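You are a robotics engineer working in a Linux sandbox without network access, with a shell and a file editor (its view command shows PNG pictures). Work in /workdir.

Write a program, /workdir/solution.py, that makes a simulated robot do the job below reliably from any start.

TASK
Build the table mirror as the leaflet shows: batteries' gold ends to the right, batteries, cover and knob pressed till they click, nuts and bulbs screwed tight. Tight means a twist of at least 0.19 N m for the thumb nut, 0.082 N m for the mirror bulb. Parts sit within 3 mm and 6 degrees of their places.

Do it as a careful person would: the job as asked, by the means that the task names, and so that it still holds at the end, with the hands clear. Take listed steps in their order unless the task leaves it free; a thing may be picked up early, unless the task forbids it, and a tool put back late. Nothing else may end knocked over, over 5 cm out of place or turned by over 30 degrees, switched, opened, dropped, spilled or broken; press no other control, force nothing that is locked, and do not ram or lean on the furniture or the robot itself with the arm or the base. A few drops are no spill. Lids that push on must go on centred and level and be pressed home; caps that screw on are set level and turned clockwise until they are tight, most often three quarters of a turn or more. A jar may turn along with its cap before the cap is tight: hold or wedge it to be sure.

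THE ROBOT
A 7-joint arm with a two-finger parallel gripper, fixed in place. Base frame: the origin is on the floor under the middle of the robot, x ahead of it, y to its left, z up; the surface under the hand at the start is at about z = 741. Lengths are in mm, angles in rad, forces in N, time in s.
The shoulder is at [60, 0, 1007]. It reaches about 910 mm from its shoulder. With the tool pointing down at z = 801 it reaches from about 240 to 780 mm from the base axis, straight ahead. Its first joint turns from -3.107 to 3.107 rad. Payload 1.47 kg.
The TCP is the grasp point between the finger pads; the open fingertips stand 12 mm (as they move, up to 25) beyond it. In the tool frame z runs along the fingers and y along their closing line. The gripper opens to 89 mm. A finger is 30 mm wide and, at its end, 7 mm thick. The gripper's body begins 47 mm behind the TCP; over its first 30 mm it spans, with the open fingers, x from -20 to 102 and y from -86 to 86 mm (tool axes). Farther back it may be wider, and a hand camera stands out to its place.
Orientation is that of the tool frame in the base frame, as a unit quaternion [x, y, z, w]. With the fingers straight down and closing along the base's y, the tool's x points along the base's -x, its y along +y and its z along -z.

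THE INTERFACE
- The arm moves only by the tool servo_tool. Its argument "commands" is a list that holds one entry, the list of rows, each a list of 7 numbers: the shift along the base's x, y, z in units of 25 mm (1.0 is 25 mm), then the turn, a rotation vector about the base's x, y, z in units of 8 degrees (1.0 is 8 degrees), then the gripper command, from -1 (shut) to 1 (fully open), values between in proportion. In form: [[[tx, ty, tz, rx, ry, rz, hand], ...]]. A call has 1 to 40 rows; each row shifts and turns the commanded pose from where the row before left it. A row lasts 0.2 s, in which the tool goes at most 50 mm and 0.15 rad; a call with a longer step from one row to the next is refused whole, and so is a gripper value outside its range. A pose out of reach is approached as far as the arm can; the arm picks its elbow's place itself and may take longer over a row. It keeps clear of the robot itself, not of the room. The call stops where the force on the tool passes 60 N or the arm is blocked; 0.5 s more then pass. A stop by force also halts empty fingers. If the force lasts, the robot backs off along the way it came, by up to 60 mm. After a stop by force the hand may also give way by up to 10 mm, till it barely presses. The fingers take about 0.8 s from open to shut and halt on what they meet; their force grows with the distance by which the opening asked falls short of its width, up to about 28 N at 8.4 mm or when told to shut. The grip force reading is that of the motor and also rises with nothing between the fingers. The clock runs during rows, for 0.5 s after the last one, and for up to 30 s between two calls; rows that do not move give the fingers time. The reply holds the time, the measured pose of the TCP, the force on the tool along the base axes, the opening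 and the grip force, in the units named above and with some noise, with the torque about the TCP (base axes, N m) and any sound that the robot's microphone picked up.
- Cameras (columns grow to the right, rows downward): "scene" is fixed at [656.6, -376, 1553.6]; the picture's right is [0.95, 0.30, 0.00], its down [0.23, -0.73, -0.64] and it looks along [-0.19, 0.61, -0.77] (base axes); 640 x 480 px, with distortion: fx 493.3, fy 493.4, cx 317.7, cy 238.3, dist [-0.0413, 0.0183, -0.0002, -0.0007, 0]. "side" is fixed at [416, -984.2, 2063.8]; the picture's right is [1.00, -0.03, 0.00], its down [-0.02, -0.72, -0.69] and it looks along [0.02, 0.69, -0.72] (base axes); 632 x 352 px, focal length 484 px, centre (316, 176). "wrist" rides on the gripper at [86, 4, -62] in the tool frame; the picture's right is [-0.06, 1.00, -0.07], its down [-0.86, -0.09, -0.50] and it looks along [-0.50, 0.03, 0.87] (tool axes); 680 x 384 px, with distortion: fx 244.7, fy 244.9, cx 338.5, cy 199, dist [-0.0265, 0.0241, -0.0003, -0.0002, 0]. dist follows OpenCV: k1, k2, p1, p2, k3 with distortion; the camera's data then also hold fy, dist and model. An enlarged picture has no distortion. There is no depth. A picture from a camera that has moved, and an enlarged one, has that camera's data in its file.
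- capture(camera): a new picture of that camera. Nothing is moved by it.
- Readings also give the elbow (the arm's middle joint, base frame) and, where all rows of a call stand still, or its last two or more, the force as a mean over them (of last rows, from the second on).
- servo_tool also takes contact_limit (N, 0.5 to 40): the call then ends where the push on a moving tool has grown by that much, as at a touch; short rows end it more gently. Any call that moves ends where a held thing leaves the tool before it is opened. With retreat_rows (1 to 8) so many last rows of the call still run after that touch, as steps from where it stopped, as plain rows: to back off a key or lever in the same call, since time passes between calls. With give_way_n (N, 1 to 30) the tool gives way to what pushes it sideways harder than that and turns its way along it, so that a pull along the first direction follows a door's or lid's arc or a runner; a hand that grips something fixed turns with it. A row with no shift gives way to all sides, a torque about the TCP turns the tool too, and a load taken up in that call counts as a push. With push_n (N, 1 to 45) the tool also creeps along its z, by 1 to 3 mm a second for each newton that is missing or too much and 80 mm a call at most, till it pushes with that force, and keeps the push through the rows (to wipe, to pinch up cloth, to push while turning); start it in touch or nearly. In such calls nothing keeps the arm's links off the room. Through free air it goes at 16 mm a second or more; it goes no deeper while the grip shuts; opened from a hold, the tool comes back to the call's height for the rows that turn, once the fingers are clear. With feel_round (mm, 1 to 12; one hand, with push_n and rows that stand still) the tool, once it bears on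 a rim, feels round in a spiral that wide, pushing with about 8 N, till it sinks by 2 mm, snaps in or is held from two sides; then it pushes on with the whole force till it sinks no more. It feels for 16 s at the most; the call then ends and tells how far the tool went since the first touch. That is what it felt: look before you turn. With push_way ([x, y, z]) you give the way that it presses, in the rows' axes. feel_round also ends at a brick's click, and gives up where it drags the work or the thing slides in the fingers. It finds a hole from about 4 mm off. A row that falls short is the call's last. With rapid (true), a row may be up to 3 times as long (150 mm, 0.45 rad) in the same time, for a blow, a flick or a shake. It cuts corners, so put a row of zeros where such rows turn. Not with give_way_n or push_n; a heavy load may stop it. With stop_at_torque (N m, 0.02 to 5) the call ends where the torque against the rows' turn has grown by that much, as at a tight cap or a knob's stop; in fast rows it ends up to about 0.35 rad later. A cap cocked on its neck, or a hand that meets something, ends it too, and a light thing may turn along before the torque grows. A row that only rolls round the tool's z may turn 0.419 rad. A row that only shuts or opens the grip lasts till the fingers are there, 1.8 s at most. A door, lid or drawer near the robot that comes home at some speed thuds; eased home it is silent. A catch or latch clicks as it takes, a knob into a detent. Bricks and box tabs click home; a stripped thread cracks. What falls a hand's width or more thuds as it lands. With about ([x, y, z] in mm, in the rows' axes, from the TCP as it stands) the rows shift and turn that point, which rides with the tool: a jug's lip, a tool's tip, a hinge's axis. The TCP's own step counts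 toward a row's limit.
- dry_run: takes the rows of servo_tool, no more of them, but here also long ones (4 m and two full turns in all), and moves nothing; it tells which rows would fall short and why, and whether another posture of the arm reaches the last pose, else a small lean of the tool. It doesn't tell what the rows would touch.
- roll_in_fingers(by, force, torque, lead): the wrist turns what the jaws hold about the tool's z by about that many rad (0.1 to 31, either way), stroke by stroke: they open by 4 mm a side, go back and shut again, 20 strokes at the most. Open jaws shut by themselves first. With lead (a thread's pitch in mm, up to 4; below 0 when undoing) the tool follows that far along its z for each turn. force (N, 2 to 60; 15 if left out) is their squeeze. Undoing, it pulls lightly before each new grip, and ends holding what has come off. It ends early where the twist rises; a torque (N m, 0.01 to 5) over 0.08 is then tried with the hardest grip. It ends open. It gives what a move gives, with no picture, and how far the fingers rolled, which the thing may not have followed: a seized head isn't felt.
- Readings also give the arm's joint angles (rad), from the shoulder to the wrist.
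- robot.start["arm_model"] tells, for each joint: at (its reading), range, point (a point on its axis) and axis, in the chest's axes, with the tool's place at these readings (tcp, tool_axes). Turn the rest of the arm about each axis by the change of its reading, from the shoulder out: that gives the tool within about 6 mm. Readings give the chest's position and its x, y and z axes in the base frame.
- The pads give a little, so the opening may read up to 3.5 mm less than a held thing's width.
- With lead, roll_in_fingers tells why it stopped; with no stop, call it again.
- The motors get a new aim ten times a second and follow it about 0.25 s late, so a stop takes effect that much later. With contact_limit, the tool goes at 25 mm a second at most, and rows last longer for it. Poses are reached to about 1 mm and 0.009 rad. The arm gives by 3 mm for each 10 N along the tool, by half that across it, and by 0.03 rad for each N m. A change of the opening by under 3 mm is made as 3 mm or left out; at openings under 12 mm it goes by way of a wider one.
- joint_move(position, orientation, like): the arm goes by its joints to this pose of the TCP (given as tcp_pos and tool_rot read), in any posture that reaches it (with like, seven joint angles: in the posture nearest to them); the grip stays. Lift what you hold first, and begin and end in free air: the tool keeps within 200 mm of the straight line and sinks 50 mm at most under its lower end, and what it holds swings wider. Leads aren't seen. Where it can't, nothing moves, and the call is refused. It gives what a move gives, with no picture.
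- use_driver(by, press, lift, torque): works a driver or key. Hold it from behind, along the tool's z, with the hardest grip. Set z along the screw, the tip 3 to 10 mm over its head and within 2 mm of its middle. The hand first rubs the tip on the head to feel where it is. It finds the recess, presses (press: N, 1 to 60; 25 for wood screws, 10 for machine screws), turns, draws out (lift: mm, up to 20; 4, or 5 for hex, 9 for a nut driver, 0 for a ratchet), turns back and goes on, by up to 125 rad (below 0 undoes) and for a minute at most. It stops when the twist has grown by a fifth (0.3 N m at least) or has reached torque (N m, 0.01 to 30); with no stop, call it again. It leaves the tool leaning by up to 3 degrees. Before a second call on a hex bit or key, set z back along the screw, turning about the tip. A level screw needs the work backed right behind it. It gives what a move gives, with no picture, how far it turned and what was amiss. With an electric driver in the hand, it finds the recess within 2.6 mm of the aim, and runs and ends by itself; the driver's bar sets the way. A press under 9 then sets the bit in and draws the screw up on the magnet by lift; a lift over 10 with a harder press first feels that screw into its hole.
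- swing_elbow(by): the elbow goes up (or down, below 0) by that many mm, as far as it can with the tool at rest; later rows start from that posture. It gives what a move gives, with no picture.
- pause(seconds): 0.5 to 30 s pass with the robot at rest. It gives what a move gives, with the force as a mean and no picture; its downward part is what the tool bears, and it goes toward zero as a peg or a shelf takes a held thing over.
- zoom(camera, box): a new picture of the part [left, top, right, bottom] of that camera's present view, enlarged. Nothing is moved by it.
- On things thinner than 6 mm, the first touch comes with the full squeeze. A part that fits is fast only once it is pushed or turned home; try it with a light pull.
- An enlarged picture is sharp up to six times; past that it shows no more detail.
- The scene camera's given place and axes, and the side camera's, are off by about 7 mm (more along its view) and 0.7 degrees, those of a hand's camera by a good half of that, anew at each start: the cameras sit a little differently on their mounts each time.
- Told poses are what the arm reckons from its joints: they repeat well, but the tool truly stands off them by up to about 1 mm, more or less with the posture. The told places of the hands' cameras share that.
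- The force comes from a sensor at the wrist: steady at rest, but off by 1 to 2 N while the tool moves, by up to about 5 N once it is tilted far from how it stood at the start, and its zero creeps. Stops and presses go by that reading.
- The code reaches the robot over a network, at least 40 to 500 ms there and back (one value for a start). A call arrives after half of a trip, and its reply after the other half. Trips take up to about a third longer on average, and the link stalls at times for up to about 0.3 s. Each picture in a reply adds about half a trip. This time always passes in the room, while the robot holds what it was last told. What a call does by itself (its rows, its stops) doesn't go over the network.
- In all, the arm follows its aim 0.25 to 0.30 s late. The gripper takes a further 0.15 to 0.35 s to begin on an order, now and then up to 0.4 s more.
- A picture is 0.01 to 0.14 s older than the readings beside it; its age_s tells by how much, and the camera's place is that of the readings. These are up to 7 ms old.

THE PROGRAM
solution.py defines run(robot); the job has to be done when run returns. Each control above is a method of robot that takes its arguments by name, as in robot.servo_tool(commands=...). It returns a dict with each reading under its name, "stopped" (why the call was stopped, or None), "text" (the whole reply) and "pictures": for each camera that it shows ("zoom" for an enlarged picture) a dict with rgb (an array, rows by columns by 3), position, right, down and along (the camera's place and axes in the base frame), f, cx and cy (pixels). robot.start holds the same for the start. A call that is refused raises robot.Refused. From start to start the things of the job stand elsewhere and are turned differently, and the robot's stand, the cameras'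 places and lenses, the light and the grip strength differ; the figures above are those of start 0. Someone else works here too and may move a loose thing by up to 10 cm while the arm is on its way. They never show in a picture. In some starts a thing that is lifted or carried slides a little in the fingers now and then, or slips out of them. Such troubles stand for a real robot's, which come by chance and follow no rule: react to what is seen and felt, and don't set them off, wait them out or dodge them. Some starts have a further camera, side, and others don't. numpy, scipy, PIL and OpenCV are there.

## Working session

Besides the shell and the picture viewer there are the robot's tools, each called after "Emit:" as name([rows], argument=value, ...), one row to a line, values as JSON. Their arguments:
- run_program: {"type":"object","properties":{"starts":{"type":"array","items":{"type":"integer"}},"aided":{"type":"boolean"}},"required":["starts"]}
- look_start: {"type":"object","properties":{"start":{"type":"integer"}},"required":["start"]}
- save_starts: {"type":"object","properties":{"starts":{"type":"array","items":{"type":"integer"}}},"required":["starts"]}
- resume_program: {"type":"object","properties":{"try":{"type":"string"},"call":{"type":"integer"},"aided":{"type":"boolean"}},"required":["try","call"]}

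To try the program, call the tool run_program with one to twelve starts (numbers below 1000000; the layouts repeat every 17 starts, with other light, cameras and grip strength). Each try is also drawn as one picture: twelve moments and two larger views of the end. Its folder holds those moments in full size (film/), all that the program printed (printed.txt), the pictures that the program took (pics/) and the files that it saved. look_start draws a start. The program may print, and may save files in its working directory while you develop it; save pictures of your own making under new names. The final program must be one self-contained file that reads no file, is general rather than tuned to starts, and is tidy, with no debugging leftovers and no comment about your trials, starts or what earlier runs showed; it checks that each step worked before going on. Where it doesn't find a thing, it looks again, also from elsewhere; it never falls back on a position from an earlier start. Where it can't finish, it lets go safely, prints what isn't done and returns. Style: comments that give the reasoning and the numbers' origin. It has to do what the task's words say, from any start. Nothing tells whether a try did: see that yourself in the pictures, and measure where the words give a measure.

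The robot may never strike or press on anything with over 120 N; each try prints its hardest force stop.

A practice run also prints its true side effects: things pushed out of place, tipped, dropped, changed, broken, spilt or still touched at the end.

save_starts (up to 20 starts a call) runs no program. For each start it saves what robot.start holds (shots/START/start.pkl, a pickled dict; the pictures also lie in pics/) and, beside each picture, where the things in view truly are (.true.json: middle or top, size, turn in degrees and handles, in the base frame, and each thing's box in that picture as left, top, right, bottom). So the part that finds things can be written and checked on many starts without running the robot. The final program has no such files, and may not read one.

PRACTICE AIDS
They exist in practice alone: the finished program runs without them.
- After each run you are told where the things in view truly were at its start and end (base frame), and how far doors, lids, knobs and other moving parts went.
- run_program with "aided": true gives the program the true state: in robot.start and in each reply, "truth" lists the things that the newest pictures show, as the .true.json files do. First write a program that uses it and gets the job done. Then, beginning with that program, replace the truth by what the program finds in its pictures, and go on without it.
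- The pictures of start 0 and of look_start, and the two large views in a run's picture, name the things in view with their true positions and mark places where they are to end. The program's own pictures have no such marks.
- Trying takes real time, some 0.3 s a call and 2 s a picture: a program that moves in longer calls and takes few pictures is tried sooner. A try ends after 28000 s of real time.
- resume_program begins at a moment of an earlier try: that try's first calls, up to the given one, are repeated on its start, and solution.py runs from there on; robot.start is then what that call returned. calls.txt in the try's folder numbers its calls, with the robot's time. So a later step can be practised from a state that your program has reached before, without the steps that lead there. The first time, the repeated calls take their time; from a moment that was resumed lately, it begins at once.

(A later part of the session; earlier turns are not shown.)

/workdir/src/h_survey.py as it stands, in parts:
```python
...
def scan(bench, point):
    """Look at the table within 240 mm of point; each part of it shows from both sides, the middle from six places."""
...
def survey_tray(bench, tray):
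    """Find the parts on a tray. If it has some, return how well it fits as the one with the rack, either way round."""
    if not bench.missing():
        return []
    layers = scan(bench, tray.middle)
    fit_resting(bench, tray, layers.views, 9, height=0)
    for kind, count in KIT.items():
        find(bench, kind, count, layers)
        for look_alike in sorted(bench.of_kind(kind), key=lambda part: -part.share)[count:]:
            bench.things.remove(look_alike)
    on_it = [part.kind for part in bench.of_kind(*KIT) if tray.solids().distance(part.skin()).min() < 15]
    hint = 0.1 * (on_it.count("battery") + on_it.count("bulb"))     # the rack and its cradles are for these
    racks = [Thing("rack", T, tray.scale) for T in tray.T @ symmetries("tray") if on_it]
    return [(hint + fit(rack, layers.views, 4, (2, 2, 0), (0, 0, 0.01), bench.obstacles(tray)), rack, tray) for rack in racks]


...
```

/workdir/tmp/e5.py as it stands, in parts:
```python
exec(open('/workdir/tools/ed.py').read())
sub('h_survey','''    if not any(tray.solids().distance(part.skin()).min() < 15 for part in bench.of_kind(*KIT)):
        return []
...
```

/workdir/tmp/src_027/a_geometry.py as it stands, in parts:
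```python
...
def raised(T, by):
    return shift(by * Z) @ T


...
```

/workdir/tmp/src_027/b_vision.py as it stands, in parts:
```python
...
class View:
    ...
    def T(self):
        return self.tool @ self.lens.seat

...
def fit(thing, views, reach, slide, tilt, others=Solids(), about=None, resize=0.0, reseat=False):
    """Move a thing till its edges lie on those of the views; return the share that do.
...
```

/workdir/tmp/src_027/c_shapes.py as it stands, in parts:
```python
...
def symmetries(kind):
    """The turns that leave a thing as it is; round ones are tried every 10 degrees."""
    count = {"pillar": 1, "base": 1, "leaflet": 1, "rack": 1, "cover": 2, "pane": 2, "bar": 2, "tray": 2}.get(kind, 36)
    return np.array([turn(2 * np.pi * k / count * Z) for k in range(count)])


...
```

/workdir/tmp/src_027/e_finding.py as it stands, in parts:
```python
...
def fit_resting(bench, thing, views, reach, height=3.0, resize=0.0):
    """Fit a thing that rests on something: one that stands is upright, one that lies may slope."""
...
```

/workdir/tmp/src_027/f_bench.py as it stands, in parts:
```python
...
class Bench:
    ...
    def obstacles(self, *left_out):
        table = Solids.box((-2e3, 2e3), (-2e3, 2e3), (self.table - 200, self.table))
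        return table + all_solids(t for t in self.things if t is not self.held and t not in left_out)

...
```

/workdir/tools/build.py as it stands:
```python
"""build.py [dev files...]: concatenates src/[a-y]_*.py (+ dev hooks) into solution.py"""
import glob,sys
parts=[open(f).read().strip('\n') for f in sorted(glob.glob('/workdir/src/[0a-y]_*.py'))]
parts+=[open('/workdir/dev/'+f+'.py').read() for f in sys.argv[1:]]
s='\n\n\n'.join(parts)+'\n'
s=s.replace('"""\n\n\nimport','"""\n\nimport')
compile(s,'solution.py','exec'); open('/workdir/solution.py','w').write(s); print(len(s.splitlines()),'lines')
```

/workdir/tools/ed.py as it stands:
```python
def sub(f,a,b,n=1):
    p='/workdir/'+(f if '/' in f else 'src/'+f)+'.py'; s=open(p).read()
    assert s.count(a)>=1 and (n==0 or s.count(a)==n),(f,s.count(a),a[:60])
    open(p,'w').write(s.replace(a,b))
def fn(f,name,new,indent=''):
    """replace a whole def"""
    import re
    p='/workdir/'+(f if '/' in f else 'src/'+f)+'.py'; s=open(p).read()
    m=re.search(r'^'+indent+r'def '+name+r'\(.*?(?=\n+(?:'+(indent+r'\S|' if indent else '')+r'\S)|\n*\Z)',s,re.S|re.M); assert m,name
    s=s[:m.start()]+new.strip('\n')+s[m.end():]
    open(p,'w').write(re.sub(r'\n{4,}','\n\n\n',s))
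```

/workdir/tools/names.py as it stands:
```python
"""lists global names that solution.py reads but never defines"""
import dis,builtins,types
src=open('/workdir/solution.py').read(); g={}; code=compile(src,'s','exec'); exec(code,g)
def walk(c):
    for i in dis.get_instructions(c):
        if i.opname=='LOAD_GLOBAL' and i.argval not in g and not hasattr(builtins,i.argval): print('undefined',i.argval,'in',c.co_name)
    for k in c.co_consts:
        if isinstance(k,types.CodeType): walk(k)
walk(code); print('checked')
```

```bash
cd /workdir && cat > tmp/e1.py <<'EOF'
exec(open('/workdir/tools/ed.py').read())
sub('h_survey','''    layers = scan(bench, tray.middle)
    fit_resting(bench, tray, layers.views, 9, height=0)
''','''    layers = scan(bench, tray.middle)
    roughly = tray.T = raised(tray.T, bench.table - tray.T[2, 3])
    fit_resting(bench, tray, layers.views, 9, height=0)
''')
sub('h_survey','''for T in tray.T @ symmetries("tray") if on_it]
    return [(hint + fit(rack, layers.views, 4, (2, 2, 0), (0, 0, 0.01), bench.obstacles(tray)), rack, tray) for rack in racks]
''','''for T in roughly @ symmetries("tray") if on_it]
    return [(hint + fit(rack, layers.views, 9, (4.5, 4.5, 0), (0, 0, 0.02), bench.obstacles(tray)), rack, tray)
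            for rack in racks]
''')
EOF
python3 tmp/e1.py && ls shots | tr '\n' ' ' && ls -d runs/02[5-9]* | tr '\n' ' '
```

```text
0 1 10 11 12 13 14 15 16 17 18 19 2 200 201 202 203 204 205 206 207 208 209 210 211 212 213 214 215 216 217 218 219 3 31 314 315 316 317 318 319 320 321 322 323 324 325 326 327 328 329 33 330 331 332 333 334 335 4 400 401 402 403 404 405 406 407 408 409 410 411 412 413 414 415 416 417 418 419 420 421 422 423 424 425 426 427 428 429 430 431 432 433 434 435 436 437 438 439 440 441 442 443 444 445 446 447 448 449 450 451 452 453 454 455 456 457 458 459 48 5 50 6 65 67 7 8 84 9 runs/025_start314 runs/025_start315 runs/025_start316 runs/025_start317 runs/025_start318 runs/025_start319 runs/025_start320 runs/025_start321 runs/025_start322 runs/025_start323 runs/025_start324 runs/026_start320 runs/027_start320 runs/027_start325 runs/027_start326 runs/027_start327 runs/027_start328 runs/027_start329 runs/027_start330 runs/027_start331 runs/027_start332 runs/027_start333 runs/027_start334 runs/027_start335 runs/028_start320 runs/029_start329 
```

```bash
cd /workdir && (timeout 560 python3 tools/replay.py runs/027_start32[5-9] > tmp/r1.txt 2>&1 & timeout 560 python3 tools/replay.py runs/027_start33[0-5] > tmp/r2.txt 2>&1; wait); cat tmp/r1.txt tmp/r2.txt
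```

```text
027_start325 missing {} worst 3.8 cup rack err [np.float64(0.9)] shares [0.97, 0.7, 0.64, 0.62] tray [0.84, 0.94] lowest cup 0.81
027_start326 missing {} worst 1.6 cup rack err [] shares [0.96, 0.74, 0.62, 0.62] tray [0.82, 0.94] lowest battery 0.66
027_start327 missing {} worst 1.1 bar rack err [] shares [0.95, 0.68, 0.6, 0.55] tray [0.8, 0.89] lowest bulb 0.72
027_start328 missing {} worst 2.5 cup rack err [np.float64(0.7)] shares [0.91, 0.74, 0.63, 0.61] tray [0.83, 0.84] lowest battery 0.68
027_start329 missing {'battery': 1} worst 69.5 battery rack err [] shares [0.96, 0.71, 0.63, 0.6] tray [0.93, 0.83] lowest battery 0.71
027_start330 missing {} worst 1.5 nut rack err [] shares [0.97, 0.75, 0.64, 0.62] tray [0.94, 0.81] lowest battery 0.67
027_start331 missing {} worst 3.0 tray rack err [] shares [0.93, 0.7, 0.59, 0.31] tray [0.8, 0.84] lowest battery 0.73
027_start332 missing {} worst 1.8 battery rack err [] shares [0.98, 0.69, 0.65, 0.62] tray [0.85, 0.93] lowest knob 0.83
027_start333 missing {} worst 4.5 pane rack err [np.float64(0.8)] shares [0.88, 0.7, 0.65, 0.56] tray [0.8, 0.87] lowest pane 0.74
027_start334 missing {} worst 1.6 nut rack err [np.float64(0.2)] shares [0.96, 0.64, 0.63, 0.61] tray [0.93, 0.85] lowest knob 0.82
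Traceback (most recent call last):
  File "/workdir/tools/replay.py", line 53, in <module>
    report(d,B,truth)
    ~~~~~~^^^^^^^^^^^
  File "/workdir/tools/replay.py", line 43, in report
    sh=[round(x[1],2) for x in LOG if x[0]=='rack']; low=min(B.of_kind(*KIT),key=lambda t:t.share)
                                                         ~~~^^^^^^^^^^^^^^^^^^^^^^^^^^^^^^^^^^^^^^
ValueError: min() iterable argument is empty
```

```bash
cd /workdir && (timeout 400 python3 tools/replay.py -v runs/027_start335 2>&1 | head -60 > tmp/r1.txt & timeout 400 python3 tools/replay.py -v -old runs/027_start335 2>&1 | head -60 > tmp/r2.txt; wait); cat tmp/r1.txt; echo OLD; cat tmp/r2.txt
```

```text
  fit 0 base 004 1 0.42 [467.8 216.9 834.6]
  fit 1 base 004 1 0.78 [467.9 217.1 834.5]
  fit 2 base 004 1 0.37 [754.4 243.3 837.4]
  fit 3 base 004 1 0.38 [751.3 247.8 836.4]
  fit 4 base 004 1 0.22 [513.7 234.6 838.1]
  fit 5 base 004 1 0.21 [452.4 326.2 834.9]
  fit 6 base 004 1 0.21 [523.9 279.3 838.5]
  fit 7 base 004 1 0.23 [421.6 149.3 832.2]
 find base [([468.0, 217.0, 834.0], 0.78)]
  fit 8 base 007 1 0.85 [473.9 223.3 834.4]
  fit 9 base 007 6 0.88 [469.4 221.1 833.7]
  fit 10 base 007 24 0.88 [469.4 221.  833.7]
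  fit 11 tray 046 4 0.83 [627.6 -47.9 747.4]
  fit 12 tray 046 4 0.83 [259.4 451.9 749.8]
  fit 13 tray 046 4 0.53 [311.8 486.4 749.7]
  fit 14 tray 046 4 0.47 [ 854.2 -285.9  748.9]
  fit 15 tray 046 4 0.46 [615.7 -69.7 748.6]
  fit 16 tray 046 4 0.43 [287.  452.4 749.3]
  fit 17 tray 046 4 0.40 [315.2 364.5 748.5]
  fit 18 tray 046 4 0.48 [231.9 456.9 748.6]
  fit 19 tray 046 4 0.40 [ 858.9 -257.5  748.8]
  fit 20 tray 046 4 0.44 [ 661.2 -112.1  747.8]
  fit 21 tray 046 4 0.38 [338.8 481.2 749.9]
  fit 22 tray 046 4 0.33 [565.4 -81.4 749.1]
  fit 23 tray 046 4 0.24 [377.9 530.2 749. ]
  fit 24 tray 046 4 0.38 [169.8 386.3 749. ]
  fit 25 tray 046 4 0.34 [706.1  -5.9 749.1]
  fit 26 tray 046 4 0.47 [637.9 -21.1 749.1]
 find tray [([259.0, 452.0, 750.0], 0.83), ([628.0, -48.0, 747.0], 0.83)]
 find leaflet [([796.0, 177.0, 875.0], 0.96)]
  fit 35 tray 056 12 0.00 [259.4 451.9 748.8]
  fit 36 tray 076 12 0.00 [627.6 -47.9 748.8]
 find pane [([497.0, 254.0, 798.0], 0.46)]
  fit 39 pane 140 2 0.19 [500.1 252.6 798.7]
  fit 40 pane 140 2 0.19 [500.1 252.6 798.7]
 find pillar [([319.0, 401.0, 809.0], 0.87)]
  fit 53 pillar 147 2 0.00 [319.4 401.4 808.9]
  fit 54 pillar 147 2 0.00 [319.4 401.4 808.9]
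 find bar []
 find cup [([414.0, 301.0, 773.0], 0.52)]
  fit 62 cup 172 2 0.00 [414.  300.8 772.8]
  fit 63 cup 172 2 0.00 [414.  300.8 772.8]
 find bulb [([631.0, 109.0, 771.0], 0.48), ([623.0, 119.0, 785.0], 0.47)]
  fit 69 bulb 181 2 0.00 [631.3 108.7 770.7]
  fit 70 bulb 181 2 0.00 [631.3 108.7 770.7]
  fit 71 bulb 203 2 0.00 [622.6 119.3 784.7]
  fit 72 bulb 203 2 0.00 [622.6 119.3 784.7]
 find cover []
 find knob [([619.0, 26.0, 755.0], 0.81)]
  fit 75 knob 217 2 0.00 [618.5  25.6 754.5]
  fit 76 knob 217 2 0.00 [618.5  25.6 754.5]
 find battery [([322.0, 241.0, 747.0], 0.92)]
  fit 80 battery 223 2 0.27 [321.6 241.8 745.1]
  fit 81 battery 223 2 0.21 [320.7 243.1 746.6]
 find nut [([618.0, 26.0, 757.0], 0.53)]
  fit 86 nut 229 2 0.00 [618.4  25.6 756.8]
  fit 87 nut 229 2 0.00 [618.4  25.6 756.8]
 find pane [([511.0, 363.0, 803.0], 0.45)]
  fit 89 pane 261 2 0.44 [510.1 360.2 802.9]
  fit 90 pane 261 2 0.44 [510.1 360.2 802.9]
OLD
  fit 0 base 004 1 0.42 [467.8 216.9 834.6]
  fit 1 base 004 1 0.78 [467.9 217.1 834.5]
  fit 2 base 004 1 0.37 [754.4 243.3 837.4]
  fit 3 base 004 1 0.38 [751.3 247.9 836.5]
  fit 4 base 004 1 0.22 [513.7 234.6 838. ]
  fit 5 base 004 1 0.21 [452.4 326.4 834.9]
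  fit 6 base 004 1 0.21 [523.9 279.3 838.5]
  fit 7 base 004 1 0.22 [421.  149.5 832.6]
 find base [([468.0, 217.0, 834.0], 0.78)]
  fit 8 base 007 1 0.85 [473.9 223.3 834.4]
  fit 9 base 007 6 0.88 [469.4 221.1 833.7]
  fit 10 base 007 24 0.88 [469.4 221.  833.7]
  fit 11 tray 046 4 0.83 [627.5 -48.  747.4]
  fit 12 tray 046 4 0.85 [259.1 451.6 749.9]
  fit 13 tray 046 4 0.53 [311.8 486.4 749.7]
  fit 14 tray 046 4 0.47 [ 854.2 -285.9  748.9]
  fit 15 tray 046 4 0.46 [615.7 -69.7 748.6]
  fit 16 tray 046 4 0.43 [287.  452.4 749.3]
  fit 17 tray 046 4 0.37 [315.7 365.1 748.6]
  fit 18 tray 046 4 0.47 [231.8 456.8 748.6]
  fit 19 tray 046 4 0.40 [ 858.9 -257.6  748.8]
  fit 20 tray 046 4 0.44 [ 661.2 -112.1  747.8]
  fit 21 tray 046 4 0.38 [338.8 481.2 749.9]
  fit 22 tray 046 4 0.33 [565.4 -81.5 749.1]
  fit 23 tray 046 4 0.24 [378.  530.2 749. ]
  fit 24 tray 046 4 0.38 [169.8 386.3 749. ]
  fit 25 tray 046 4 0.35 [706.1  -5.9 749.1]
  fit 26 tray 046 4 0.47 [637.9 -21.1 749.1]
 find tray [([259.0, 452.0, 750.0], 0.85), ([628.0, -48.0, 747.0], 0.83)]
 find leaflet [([796.0, 177.0, 875.0], 0.96)]
  fit 35 tray 056 12 0.00 [259.1 451.6 749.9]
  fit 36 tray 076 12 0.00 [627.5 -48.  747.4]
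 find pane [([497.0, 254.0, 798.0], 0.46)]
  fit 39 pane 140 2 0.20 [499.9 252.4 798.8]
  fit 40 pane 140 2 0.20 [499.9 252.4 798.8]
 find pillar [([319.0, 401.0, 809.0], 0.86)]
  fit 53 pillar 147 2 0.00 [319.4 401.4 808.8]
  fit 54 pillar 147 2 0.00 [319.4 401.4 808.8]
 find bar []
 find cup [([491.0, 338.0, 780.0], 0.51)]
  fit 62 cup 172 2 0.00 [491.5 337.9 779.6]
  fit 63 cup 172 2 0.00 [491.5 337.9 779.6]
 find bulb [([623.0, 119.0, 784.0], 0.49)]
  fit 69 bulb 181 2 0.00 [622.8 119.2 784.4]
  fit 70 bulb 181 2 0.00 [622.8 119.2 784.4]
 find cover []
 find knob [([619.0, 26.0, 755.0], 0.81)]
  fit 72 knob 203 2 0.00 [618.5  25.6 754.5]
  fit 73 knob 203 2 0.00 [618.5  25.6 754.5]
 find battery [([322.0, 241.0, 747.0], 0.92)]
  fit 77 battery 217 2 0.27 [320.4 242.1 745.5]
  fit 78 battery 217 2 0.17 [325.  239.2 746.6]
 find nut [([618.0, 26.0, 757.0], 0.58)]
  fit 83 nut 223 2 0.00 [618.4  25.6 757.2]
  fit 84 nut 223 2 0.00 [618.4  25.6 757.2]
 find pane []
 find pillar []
 find bar []
 find cup [([413.0, 292.0, 772.0], 0.47)]
  fit 89 cup 248 2 0.50 [415.7 294.  773.8]
```

```bash
cd /workdir && python3 tools/build.py log goon && python3 tools/names.py; timeout 280 python3 tools/mock.py 3 | tail -5; cat dev/log.py dev/goon.py
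```

```text
2154 lines
checked
Stopped, since the knob is no longer where it was.
3 sim 1057 calls 501 cpu 145 lay {'battery': 1, 'knob': 5} {'inspect : the knob is no longer where it was': 5}
# dev hooks: log calls, views and fits to files
import pickle, time, traceback, builtins
np.set_printoptions(precision=2,suppress=True,linewidth=200)
_L={}
def note(*a):
    if 'f' not in _L: _L['f']=open('log.txt','w'); _L['p']=open('rec.pkl','wb'); _L['n']=0; _L['k']=0
    builtins.print(*a,file=_L['f'],flush=True)
def rec(*a): pickle.dump(a,_L['p']); _L['p'].flush()
_STD=('t:','tcp_pos','tool_rot','ft_force','ft_torque','width','gripper_force','joint angles','elbow','chest','mean force','joints allow')
_call=Arm.call
def _c(self,control,**k):
    r=_call(self,control,**k); R=self.reading
    opt={a:b for a,b in k.items() if a not in('commands','position','orientation','like')}
    extra=' | '.join(l for l in R['text'].split('\n') if l and not l.startswith(_STD))
    n=len(k['commands'][0]) if 'commands' in k else ''
    note('   .',R['t'],control[:5],n,opt or '',R['tcp_pos'],'err',self.tool[:3,3]-self.aim[:3,3],'F',self.force,'M',R['ft_torque'],'w',R['width'],R['gripper_force'],'q3,7',R['joint angles'][2],R['joint angles'][6],extra[:400])
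    return r
Arm.call=_c
_vi=View.__init__
def _v(self,picture,lens,width):
    _vi(self,picture,lens,width)
    if 'f' not in _L: note('')
    self.id=_L['n']; _L['n']+=1
    p=dict(picture); p['rgb']=cv2.imencode('.jpg',np.ascontiguousarray(p['rgb'][:,:,::-1]),[cv2.IMWRITE_JPEG_QUALITY,93,cv2.IMWRITE_JPEG_SAMPLING_FACTOR,cv2.IMWRITE_JPEG_SAMPLING_FACTOR_444])[1]
    rec('view',self.id,p,width)
View.__init__=_v
_fit=fit
def fit(thing,views,reach,slide,tilt,others=Solids(),about=None,**k):
    T0,s0,seat0=thing.T.copy(),thing.scale,views[0].lens.seat.copy(); m0=thing.middle
    sh=_fit(thing,views,reach,slide,tilt,others,about,**k); lens=views[0].lens
    rec('fit',_L['k'],dict(kind=thing.kind,T0=T0,s0=s0,T=thing.T,s=thing.scale,views=[v.id for v in views],args=(reach,slide,tilt),others=(others.T.astype('f4'),others.half.astype('f4'),others.round),about=about,k=k,share=sh,seat0=seat0,seat=lens.seat,told=lens.told_seat,balance=lens.balance))
    note('  fit',_L['k'],thing.kind,'v%d+%d'%(views[0].id,len(views)),'r',reach,'share %.2f'%sh,'at',thing.middle,'moved',thing.middle-m0,'turn',np.degrees(turn_between(T0,thing.T)),'s %.4f'%thing.scale if k.get('resize') else '')
    _L['k']+=1
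    return sh
def _rel(B,T): return put(inverse(B.base.T),T[:3,3])/B.scale
def _wrap(name,show=None):
    f=globals()[name]
    def g(B,*a,**k):
        lab=[getattr(x,'name',None) or getattr(x,'kind',None) or (x if isinstance(x,str) else '') for x in a]; t0=time.process_time()
        note('=====' if name in('mount','prepare') else ' >',name,*lab,'t',B.arm.reading['t'])
        if name=='mount': rec('state',B.arm.reading['t'],dict(things=[(t.kind,t.T,t.scale,t in B.mounted) for t in B.things],table=B.table,seat=B.lens.seat,told=B.lens.told_seat,balance=B.lens.balance,aim=B.arm.aim,opening=B.arm.opening))
        try: r=f(B,*a,**k)
        except Setback as e:
            if not hasattr(e,'told'): e.told=1; note('SETBACK in',name,':',e)
            raise
        if show: note(' <',name,show(B,r,*a),'cpu %.1f'%(time.process_time()-t0))
        return r
    globals()[name]=g
def _plan(B,p,t,*a):
    if not p: return None
    tl=lambda T: round(np.degrees(angle_between((T@p.grasp.T)[:3,2],-Z)))
    return 'cost %.2f g%.2f w%.0f open %.0f part %.0f tilt %d %d'%(p.cost,p.grasp.cost,p.grasp.width,p.opening,p.parting,tl(p.start),tl(p.goal)),put(p.grasp.T,fingertip(p.grasp.width)*Z)
for _n in 'mount prepare scan inspect take set_down lay_out recover draw_base_nearer press screw check_seat make_room put_back'.split(): _wrap(_n)
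_wrap('find',lambda B,r,*a:[t.middle.round() for t in r]); _wrap('plan_move',_plan)
_wrap('look_in_hand',lambda B,r:(put(B.in_hand,B.held.shape.middle*B.scale),B.in_hand[:3,2]*57.3))
_wrap('track_base',lambda B,r,*a:(r,B.base.T[:3,3],np.degrees(heading(B.base.T[:3,0]))))
_wrap('offset',lambda B,r,*a:np.array(r)*[1,1,57.3])
_wrap('lower',lambda B,r,*a:(r,_rel(B,B.arm.tool@B.in_hand)))
_run=run
def print(*a,**k): builtins.print(*[str(x).split(' Not done')[0] for x in a],**k)
def run(robot):
    note('start'); z=robot.zoom
    class R:
        def __getattr__(s,n): return getattr(robot,n)
        def zoom(s,**k):
            r=z(**k)
            if 'truth' in r: rec('truth',r.get('t'),_L['n'],r['truth'])
            return r
    try: _run(R())
    except Exception: note(traceback.format_exc()); builtins.print('exception',traceback.format_exc()[-300:])
_insist=insist
def insist(B,tries,step,*a):
    try: _insist(B,min(tries,5),step,*a)
    except Setback as e:
        if not a or a[0].kind not in('bulb','cup','nut','battery'): raise
        note('GAVEUP',a[0].name); builtins.print('gave up',a[0].name)
```

```bash
cd /workdir && cat tools/mock.py | head -90
```

```text
"""mock.py layouts...: runs solution.py's logic against a kinematic stand-in (no pictures: fit and guesses are stubbed)"""
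from collections import Counter as C
import faulthandler; faulthandler.dump_traceback_later(280,exit=True)
import sys,os,json,glob,pickle,time,re
os.environ['OMP_NUM_THREADS']=os.environ['OPENBLAS_NUM_THREADS']='1'
src=open('/workdir/solution.py').read(); cut=src.find('# dev hooks'); cut=len(src) if cut<0 else cut
exec(compile(src[:cut],'/workdir/solution.py','exec'))
d=open('/workdir/tools/dev.py').read(); exec(d[d.index('def truth_things'):])
rng=np.random.default_rng(0); W=None; SLIP=float(os.environ.get('SLIP',0))
def fit(thing,views,reach,slide,tilt,others=None,about=None,resize=0.0,reseat=False):
    best=(1e9,None)
    for t in W.things:
        if t.kind==thing.kind and t.T[:3,2]@thing.T[:3,2]>0.8:
            for S in (symmetries(t.kind) if len(symmetries(t.kind))<3 else [np.eye(4)]):
                T=t.T@S
                if len(symmetries(t.kind))>2 and t.kind!='rack': T=frame(t.T[:3,2],thing.T[:3,0],t.T[:3,3])
                best=min(best,(np.linalg.norm(t.middle-thing.middle)+np.linalg.norm(turn_between(T,thing.T))*t.shape.radius*0.3,T,t),key=lambda x:x[0])
    if best[0]>reach*1.5: return 0.2
    thing.T=best[1].copy()
    if resize: thing.scale=best[2].scale
    return 0.95
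class Layers:
    def __init__(s,views,centre,radius,cell): s.views,s.centre,s.radius,s.cell=views,centre,radius,cell
def guesses(bench,kind,L):
    centre,radius=L.centre,L.radius
    for t in W.things:
        if t.kind==kind and np.abs(t.middle-centre)[:2].max()<radius: yield Thing(kind,shift([.5,.5,0])@t.T,bench.scale)
class Mock:
    class Refused(Exception): pass
    def __init__(s,st):
        s.start=S=pickle.load(open(f'/workdir/shots/{st%17}/start.pkl','rb')); tr={}
        for f in sorted(glob.glob(f'/workdir/shots/{st%17}/pics/*.true.json')):
            for t in json.load(open(f))['things']: tr[(t['name'],*t['centre'])]=t
        s.things=truth_things(list(tr.values())); s.base=s.things[0]; s.table=s.base.T[2,3]
        for t in tr.values():
            if 'leaflet' in t['name']: L=Thing('leaflet',frame(Z,level(np.radians(t['yaw'])),[*t['centre'][:2],s.table]),1.0); L.T=L.T@shift([0,-70,0]); s.things.append(L)
        for kinds,has in((('pillar','pane','bar'),None),(('cup','cover','knob','nut','battery','bulb'),1)):
            c=np.mean([t.middle for t in s.things if t.kind in kinds],0)
            if not any(t.kind=='tray' and np.hypot(*(t.middle-c)[:2])<150 for t in s.things):
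                s.things.append(Thing('tray',frame(Z,np.cross(c*[1,1,0],Z),[*c[:2],s.table-11]),s.base.scale))
        s.T=pose(Rotation.from_quat(S['tool_rot']).as_matrix(),S['tcp_pos']); s.aim=s.T; s.seat=inverse(s.T)@camera_pose(S['pictures']['wrist'])
        s.chain=Chain(S); s.w=88.8; s.held=None; s.t=0; s.F=0; s.M=0; s.turned=0; s.n=0
    def reply(s,stopped=None,text='',**k):
        s.n+=1
        return dict(t=round(s.t,1),tcp_pos=s.T[:3,3].round(2).tolist(),tool_rot=Rotation.from_matrix(s.T[:3,:3]).as_quat(),ft_force=[0,0,s.F],ft_torque=[0,0,s.M],width=s.w,gripper_force=0,stopped=stopped,text=text+(stopped or ''),**{'joint angles':s.chain.solve(s.T)[0][0].round(2)},**k)
    def capture(s,camera): return s.start
    def pause(s,seconds): s.t+=seconds; return s.reply()
    def zoom(s,camera,box):
        assert box[2]>box[0] and box[3]>box[1],box
        C=s.T@s.seat; return dict(pictures=dict(zoom=dict(rgb=np.full((20,30,3),200,np.uint8),f=100,cx=15,cy=10,position=C[:3,3],right=C[:3,0],down=C[:3,1],along=C[:3,2])))
    def set(s,T):
        if s.chain.ease(T)[0]<-0.15 and s.t>10: print('  !reach',s.t,T[:3,3].round(),s.chain.solve(T)[0].round(2))
        if 30<s.w<55 and not s.held and np.abs(put(inverse(s.base.T)@s.T,fingertip(s.w)*Z)/s.base.scale-[0,WELL_Y,25]).max()<4 and abs(T[2,3]-s.T[2,3])<.1: s.base.T=shift((T-s.T)[:3,3])@s.base.T
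        s.T=T
        if s.held: s.held.T=T@s.rel
    def near_seat(s,t):
        for q in SEATS:
            p=s.base.at(*q.at)
            if q.kind==t.kind and np.hypot(*(p-t.T[:3,3])[:2])<4: return p[2]+{'nut':8,'bulb':5,'battery':4}.get(t.kind,0)
    def floor_gap(s,t):
        z=s.near_seat(t)
        if z is not None: return t.T[2,3]-z
        return min(t.skin()[:,2].min()-s.table,all_solids([o for o in s.things if o is not t]).near(t.middle,150).distance(t.skin()).min())
    def drop(s):
        t=s.held; s.held=None
        while (g:=s.floor_gap(t))>0.3: t.T=raised(t.T,-g)
    def hand_gap(s,T): return hand_hull(round(s.w)).clearance(T,all_solids([t for t in s.things if t is not s.held]),1)
    def servo_tool(s,commands,contact_limit=None,push_n=None,stop_at_torque=None,**k):
        rows=np.array(commands[0]); assert 1<=len(rows)<=40 and np.abs(rows[:,6]).max()<=1; text=''; s.t+=0.7
        assert np.linalg.norm(rows[:,:3],axis=1).max()<=2 and np.linalg.norm(rows[:,3:6],axis=1).max()*np.radians(8)<=(0.15 if np.abs(rows[:,:5]).max()>0.02 else 0.419),rows
        for r in rows:
            s.t+=0.2; w=44.4*(r[6]+1)
            if w<1 and not s.held and s.w>1:
                s.w=0
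                for t in sorted(s.things,key=lambda t:np.linalg.norm(t.middle-put(s.T,20*Z))):
                    q=put(inverse(s.T),t.skin()); q=q[(abs(q[:,0])<16)&(q[:,2]<25)&(q[:,2]>-15)&(abs(q[:,1])<s.open/2)]
                    if t.kind in KIT and len(q): s.held,s.rel,s.w=t,inverse(s.T)@t.T,np.ptp(q[:,1])-.5; break
            elif w>=1:
                if s.held and w>s.w+1: s.drop(); s.M=0
                if not s.held: s.w=s.open=w
            old=s.aim; s.aim=pose((turn(r[3:6]*np.radians(8))@s.aim)[:3,:3],s.aim[:3,3]+25*r[:3])
            if stop_at_torque and s.held: s.aim=s.T; return s.reply('stopped in row 1: the torque')
            if s.held and len(rows)==1 and r[5]<0: s.M+=0.1
            if s.F:
                d=s.T[2,3]-s.aim[2,3]; text+='heard: snap\n'*int(s.F<12<=2.4*d); s.F=max(2.4*d,0)
                if 'snap' in text:
                    for t in s.things:
                        if t.kind=='battery' and s.near_seat(t): t.T=raised(t.T,s.near_seat(t)-4-t.T[2,3])
                if s.F: continue
            if s.held and s.held.kind in('nut','bulb') and r[5]<0 and abs(r[:2]).max()<.01 and s.near_seat(s.held) and s.floor_gap(s.held)<1:
```

```bash
cd /workdir && grep -l "bulb and" shots/{0,1,2,3,4,5,6,7,8}/pics/*.true.json | cut -d/ -f2 | sort -u | tr '\n' ' '; (timeout 280 python3 tools/mock.py 2 | tail -3) & (timeout 280 python3 tools/mock.py 5 | tail -3); wait
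```

```text
1 5 6 7 IndexError: index -1 is out of bounds for axis 0 with size 0

5 sim 16 calls 8 cpu 0 lay {} {}
gave up right bulb
Stopped, since no knob is to be found.
2 sim 15800 calls 3921 cpu 97 lay {'battery': 2, 'knob': 1} {'screw : the left bulb does not screw down': 5, 'screw : the middle bulb does not screw down': 5, 'screw : the right bulb does not screw down': 5, 'inspect : the knob is no longer where it was': 1, 'mount : no knob is to be found': 4}
```

```bash
cd /workdir && sed 's#/workdir/solution.py#/workdir/tmp/solution_027.py#g' tools/mock.py > tmp/mock_old.py; (timeout 280 python3 tmp/mock_old.py 2 | tail -3 > tmp/r1.txt) & (timeout 280 python3 tools/mock.py 5 | tail -22 > tmp/r2.txt;  timeout 200 python3 tmp/mock_old.py 3 | tail -3 >> tmp/r2.txt); wait; cat tmp/r1.txt tmp/r2.txt; sed -n 90,140p tools/mock.py
```

```text
Stopped, since the left bulb does not screw down. Not done: left bulb, middle bulb, right bulb, cup, knob.
2 sim 9147 calls 2167 cpu 37 lay {} {}
    slices_having_nans = np.isnan(arr[-1, ...])
                                  ~~~^^^^^^^^^
IndexError: index -1 is out of bounds for axis 0 with size 0

5 sim 16 calls 8 cpu 0 lay {} {}
The table mirror is built. Twists borne, in N m: nut 0.30, nut 0.30, bulb 0.20, bulb 0.20, bulb 0.20.
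3 sim 902 calls 418 cpu 24 lay {} {}
            if s.held and s.held.kind in('nut','bulb') and r[5]<0 and abs(r[:2]).max()<.01 and s.near_seat(s.held) and s.floor_gap(s.held)<1:
                s.held.turned=getattr(s.held,'turned',0)-r[5]*np.radians(8); s.M=min(max(s.held.turned-12,0)*5,0.35)
                if stop_at_torque and s.M>stop_at_torque: s.aim=s.T; return s.reply('stopped in row 1: the torque')
            if s.held and rng.random()<SLIP and s.held.kind not in('pane',) and r[2]>0: s.drop(); s.w=0; s.aim=s.T; return s.reply('the held thing left the tool')
            if r[2]<0 and abs(r[:2]).max()<1e-3:
                for T in line(old,s.aim,0.7 if contact_limit else 5):
                    prev=s.T; s.set(T)
                    if s.hand_gap(T)<-0.3 or (s.held and s.floor_gap(s.held)<-0.3):
                        s.set(prev)
                        if contact_limit: s.aim=s.T; return s.reply('stopped in row 1: the force on the tool changed')
                        s.F=2.4*(s.T[2,3]-s.aim[2,3]); break
            else:
                s.set(s.aim)
                if s.hand_gap(s.T)<-1.2: print('  !hit',round(s.t),s.T[:3,3].round(),s.hand_gap(s.T))
        return s.reply(text=text)
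    def joint_move(s,position,orientation,like):
        s.t+=2; s.aim=pose(Rotation.from_quat(orientation).as_matrix(),position); s.set(s.aim); return s.reply()
    def roll_in_fingers(s,by,force,torque,lead):
        if 0<by<1: return s.reply('the twist rose')
        s.t+=30; s.turned+=1
        if s.held: s.last=s.held; s.held=None; s.w=s.open=s.w+8
        s.last.T=raised(s.last.T,-{'nut':4,'bulb':4.5}[s.last.kind])
        return s.reply(None if s.turned%2 else 'the twist rose')
exec(compile('\n'*src[:cut].count('\n')+src[cut:],'/workdir/solution.py','exec'))
for st in map(int,sys.argv[1:]):
    os.makedirs(f'/workdir/runs/mock_start{st}',exist_ok=True); os.chdir(f'/workdir/runs/mock_start{st}')
    if '_L' in globals(): _L.clear()
    W=Mock(st); t0=time.time(); run(W); L=open('log.txt').read() if '_L' in globals() else ''
    print(st,'sim %.0f calls %d cpu %.0f'%(W.t,W.n,time.time()-t0),'lay',dict(C(re.findall(r'> lay_out (\w+)',L))),dict(C(re.findall('SETBACK in (.*)',L))),flush=True)
```

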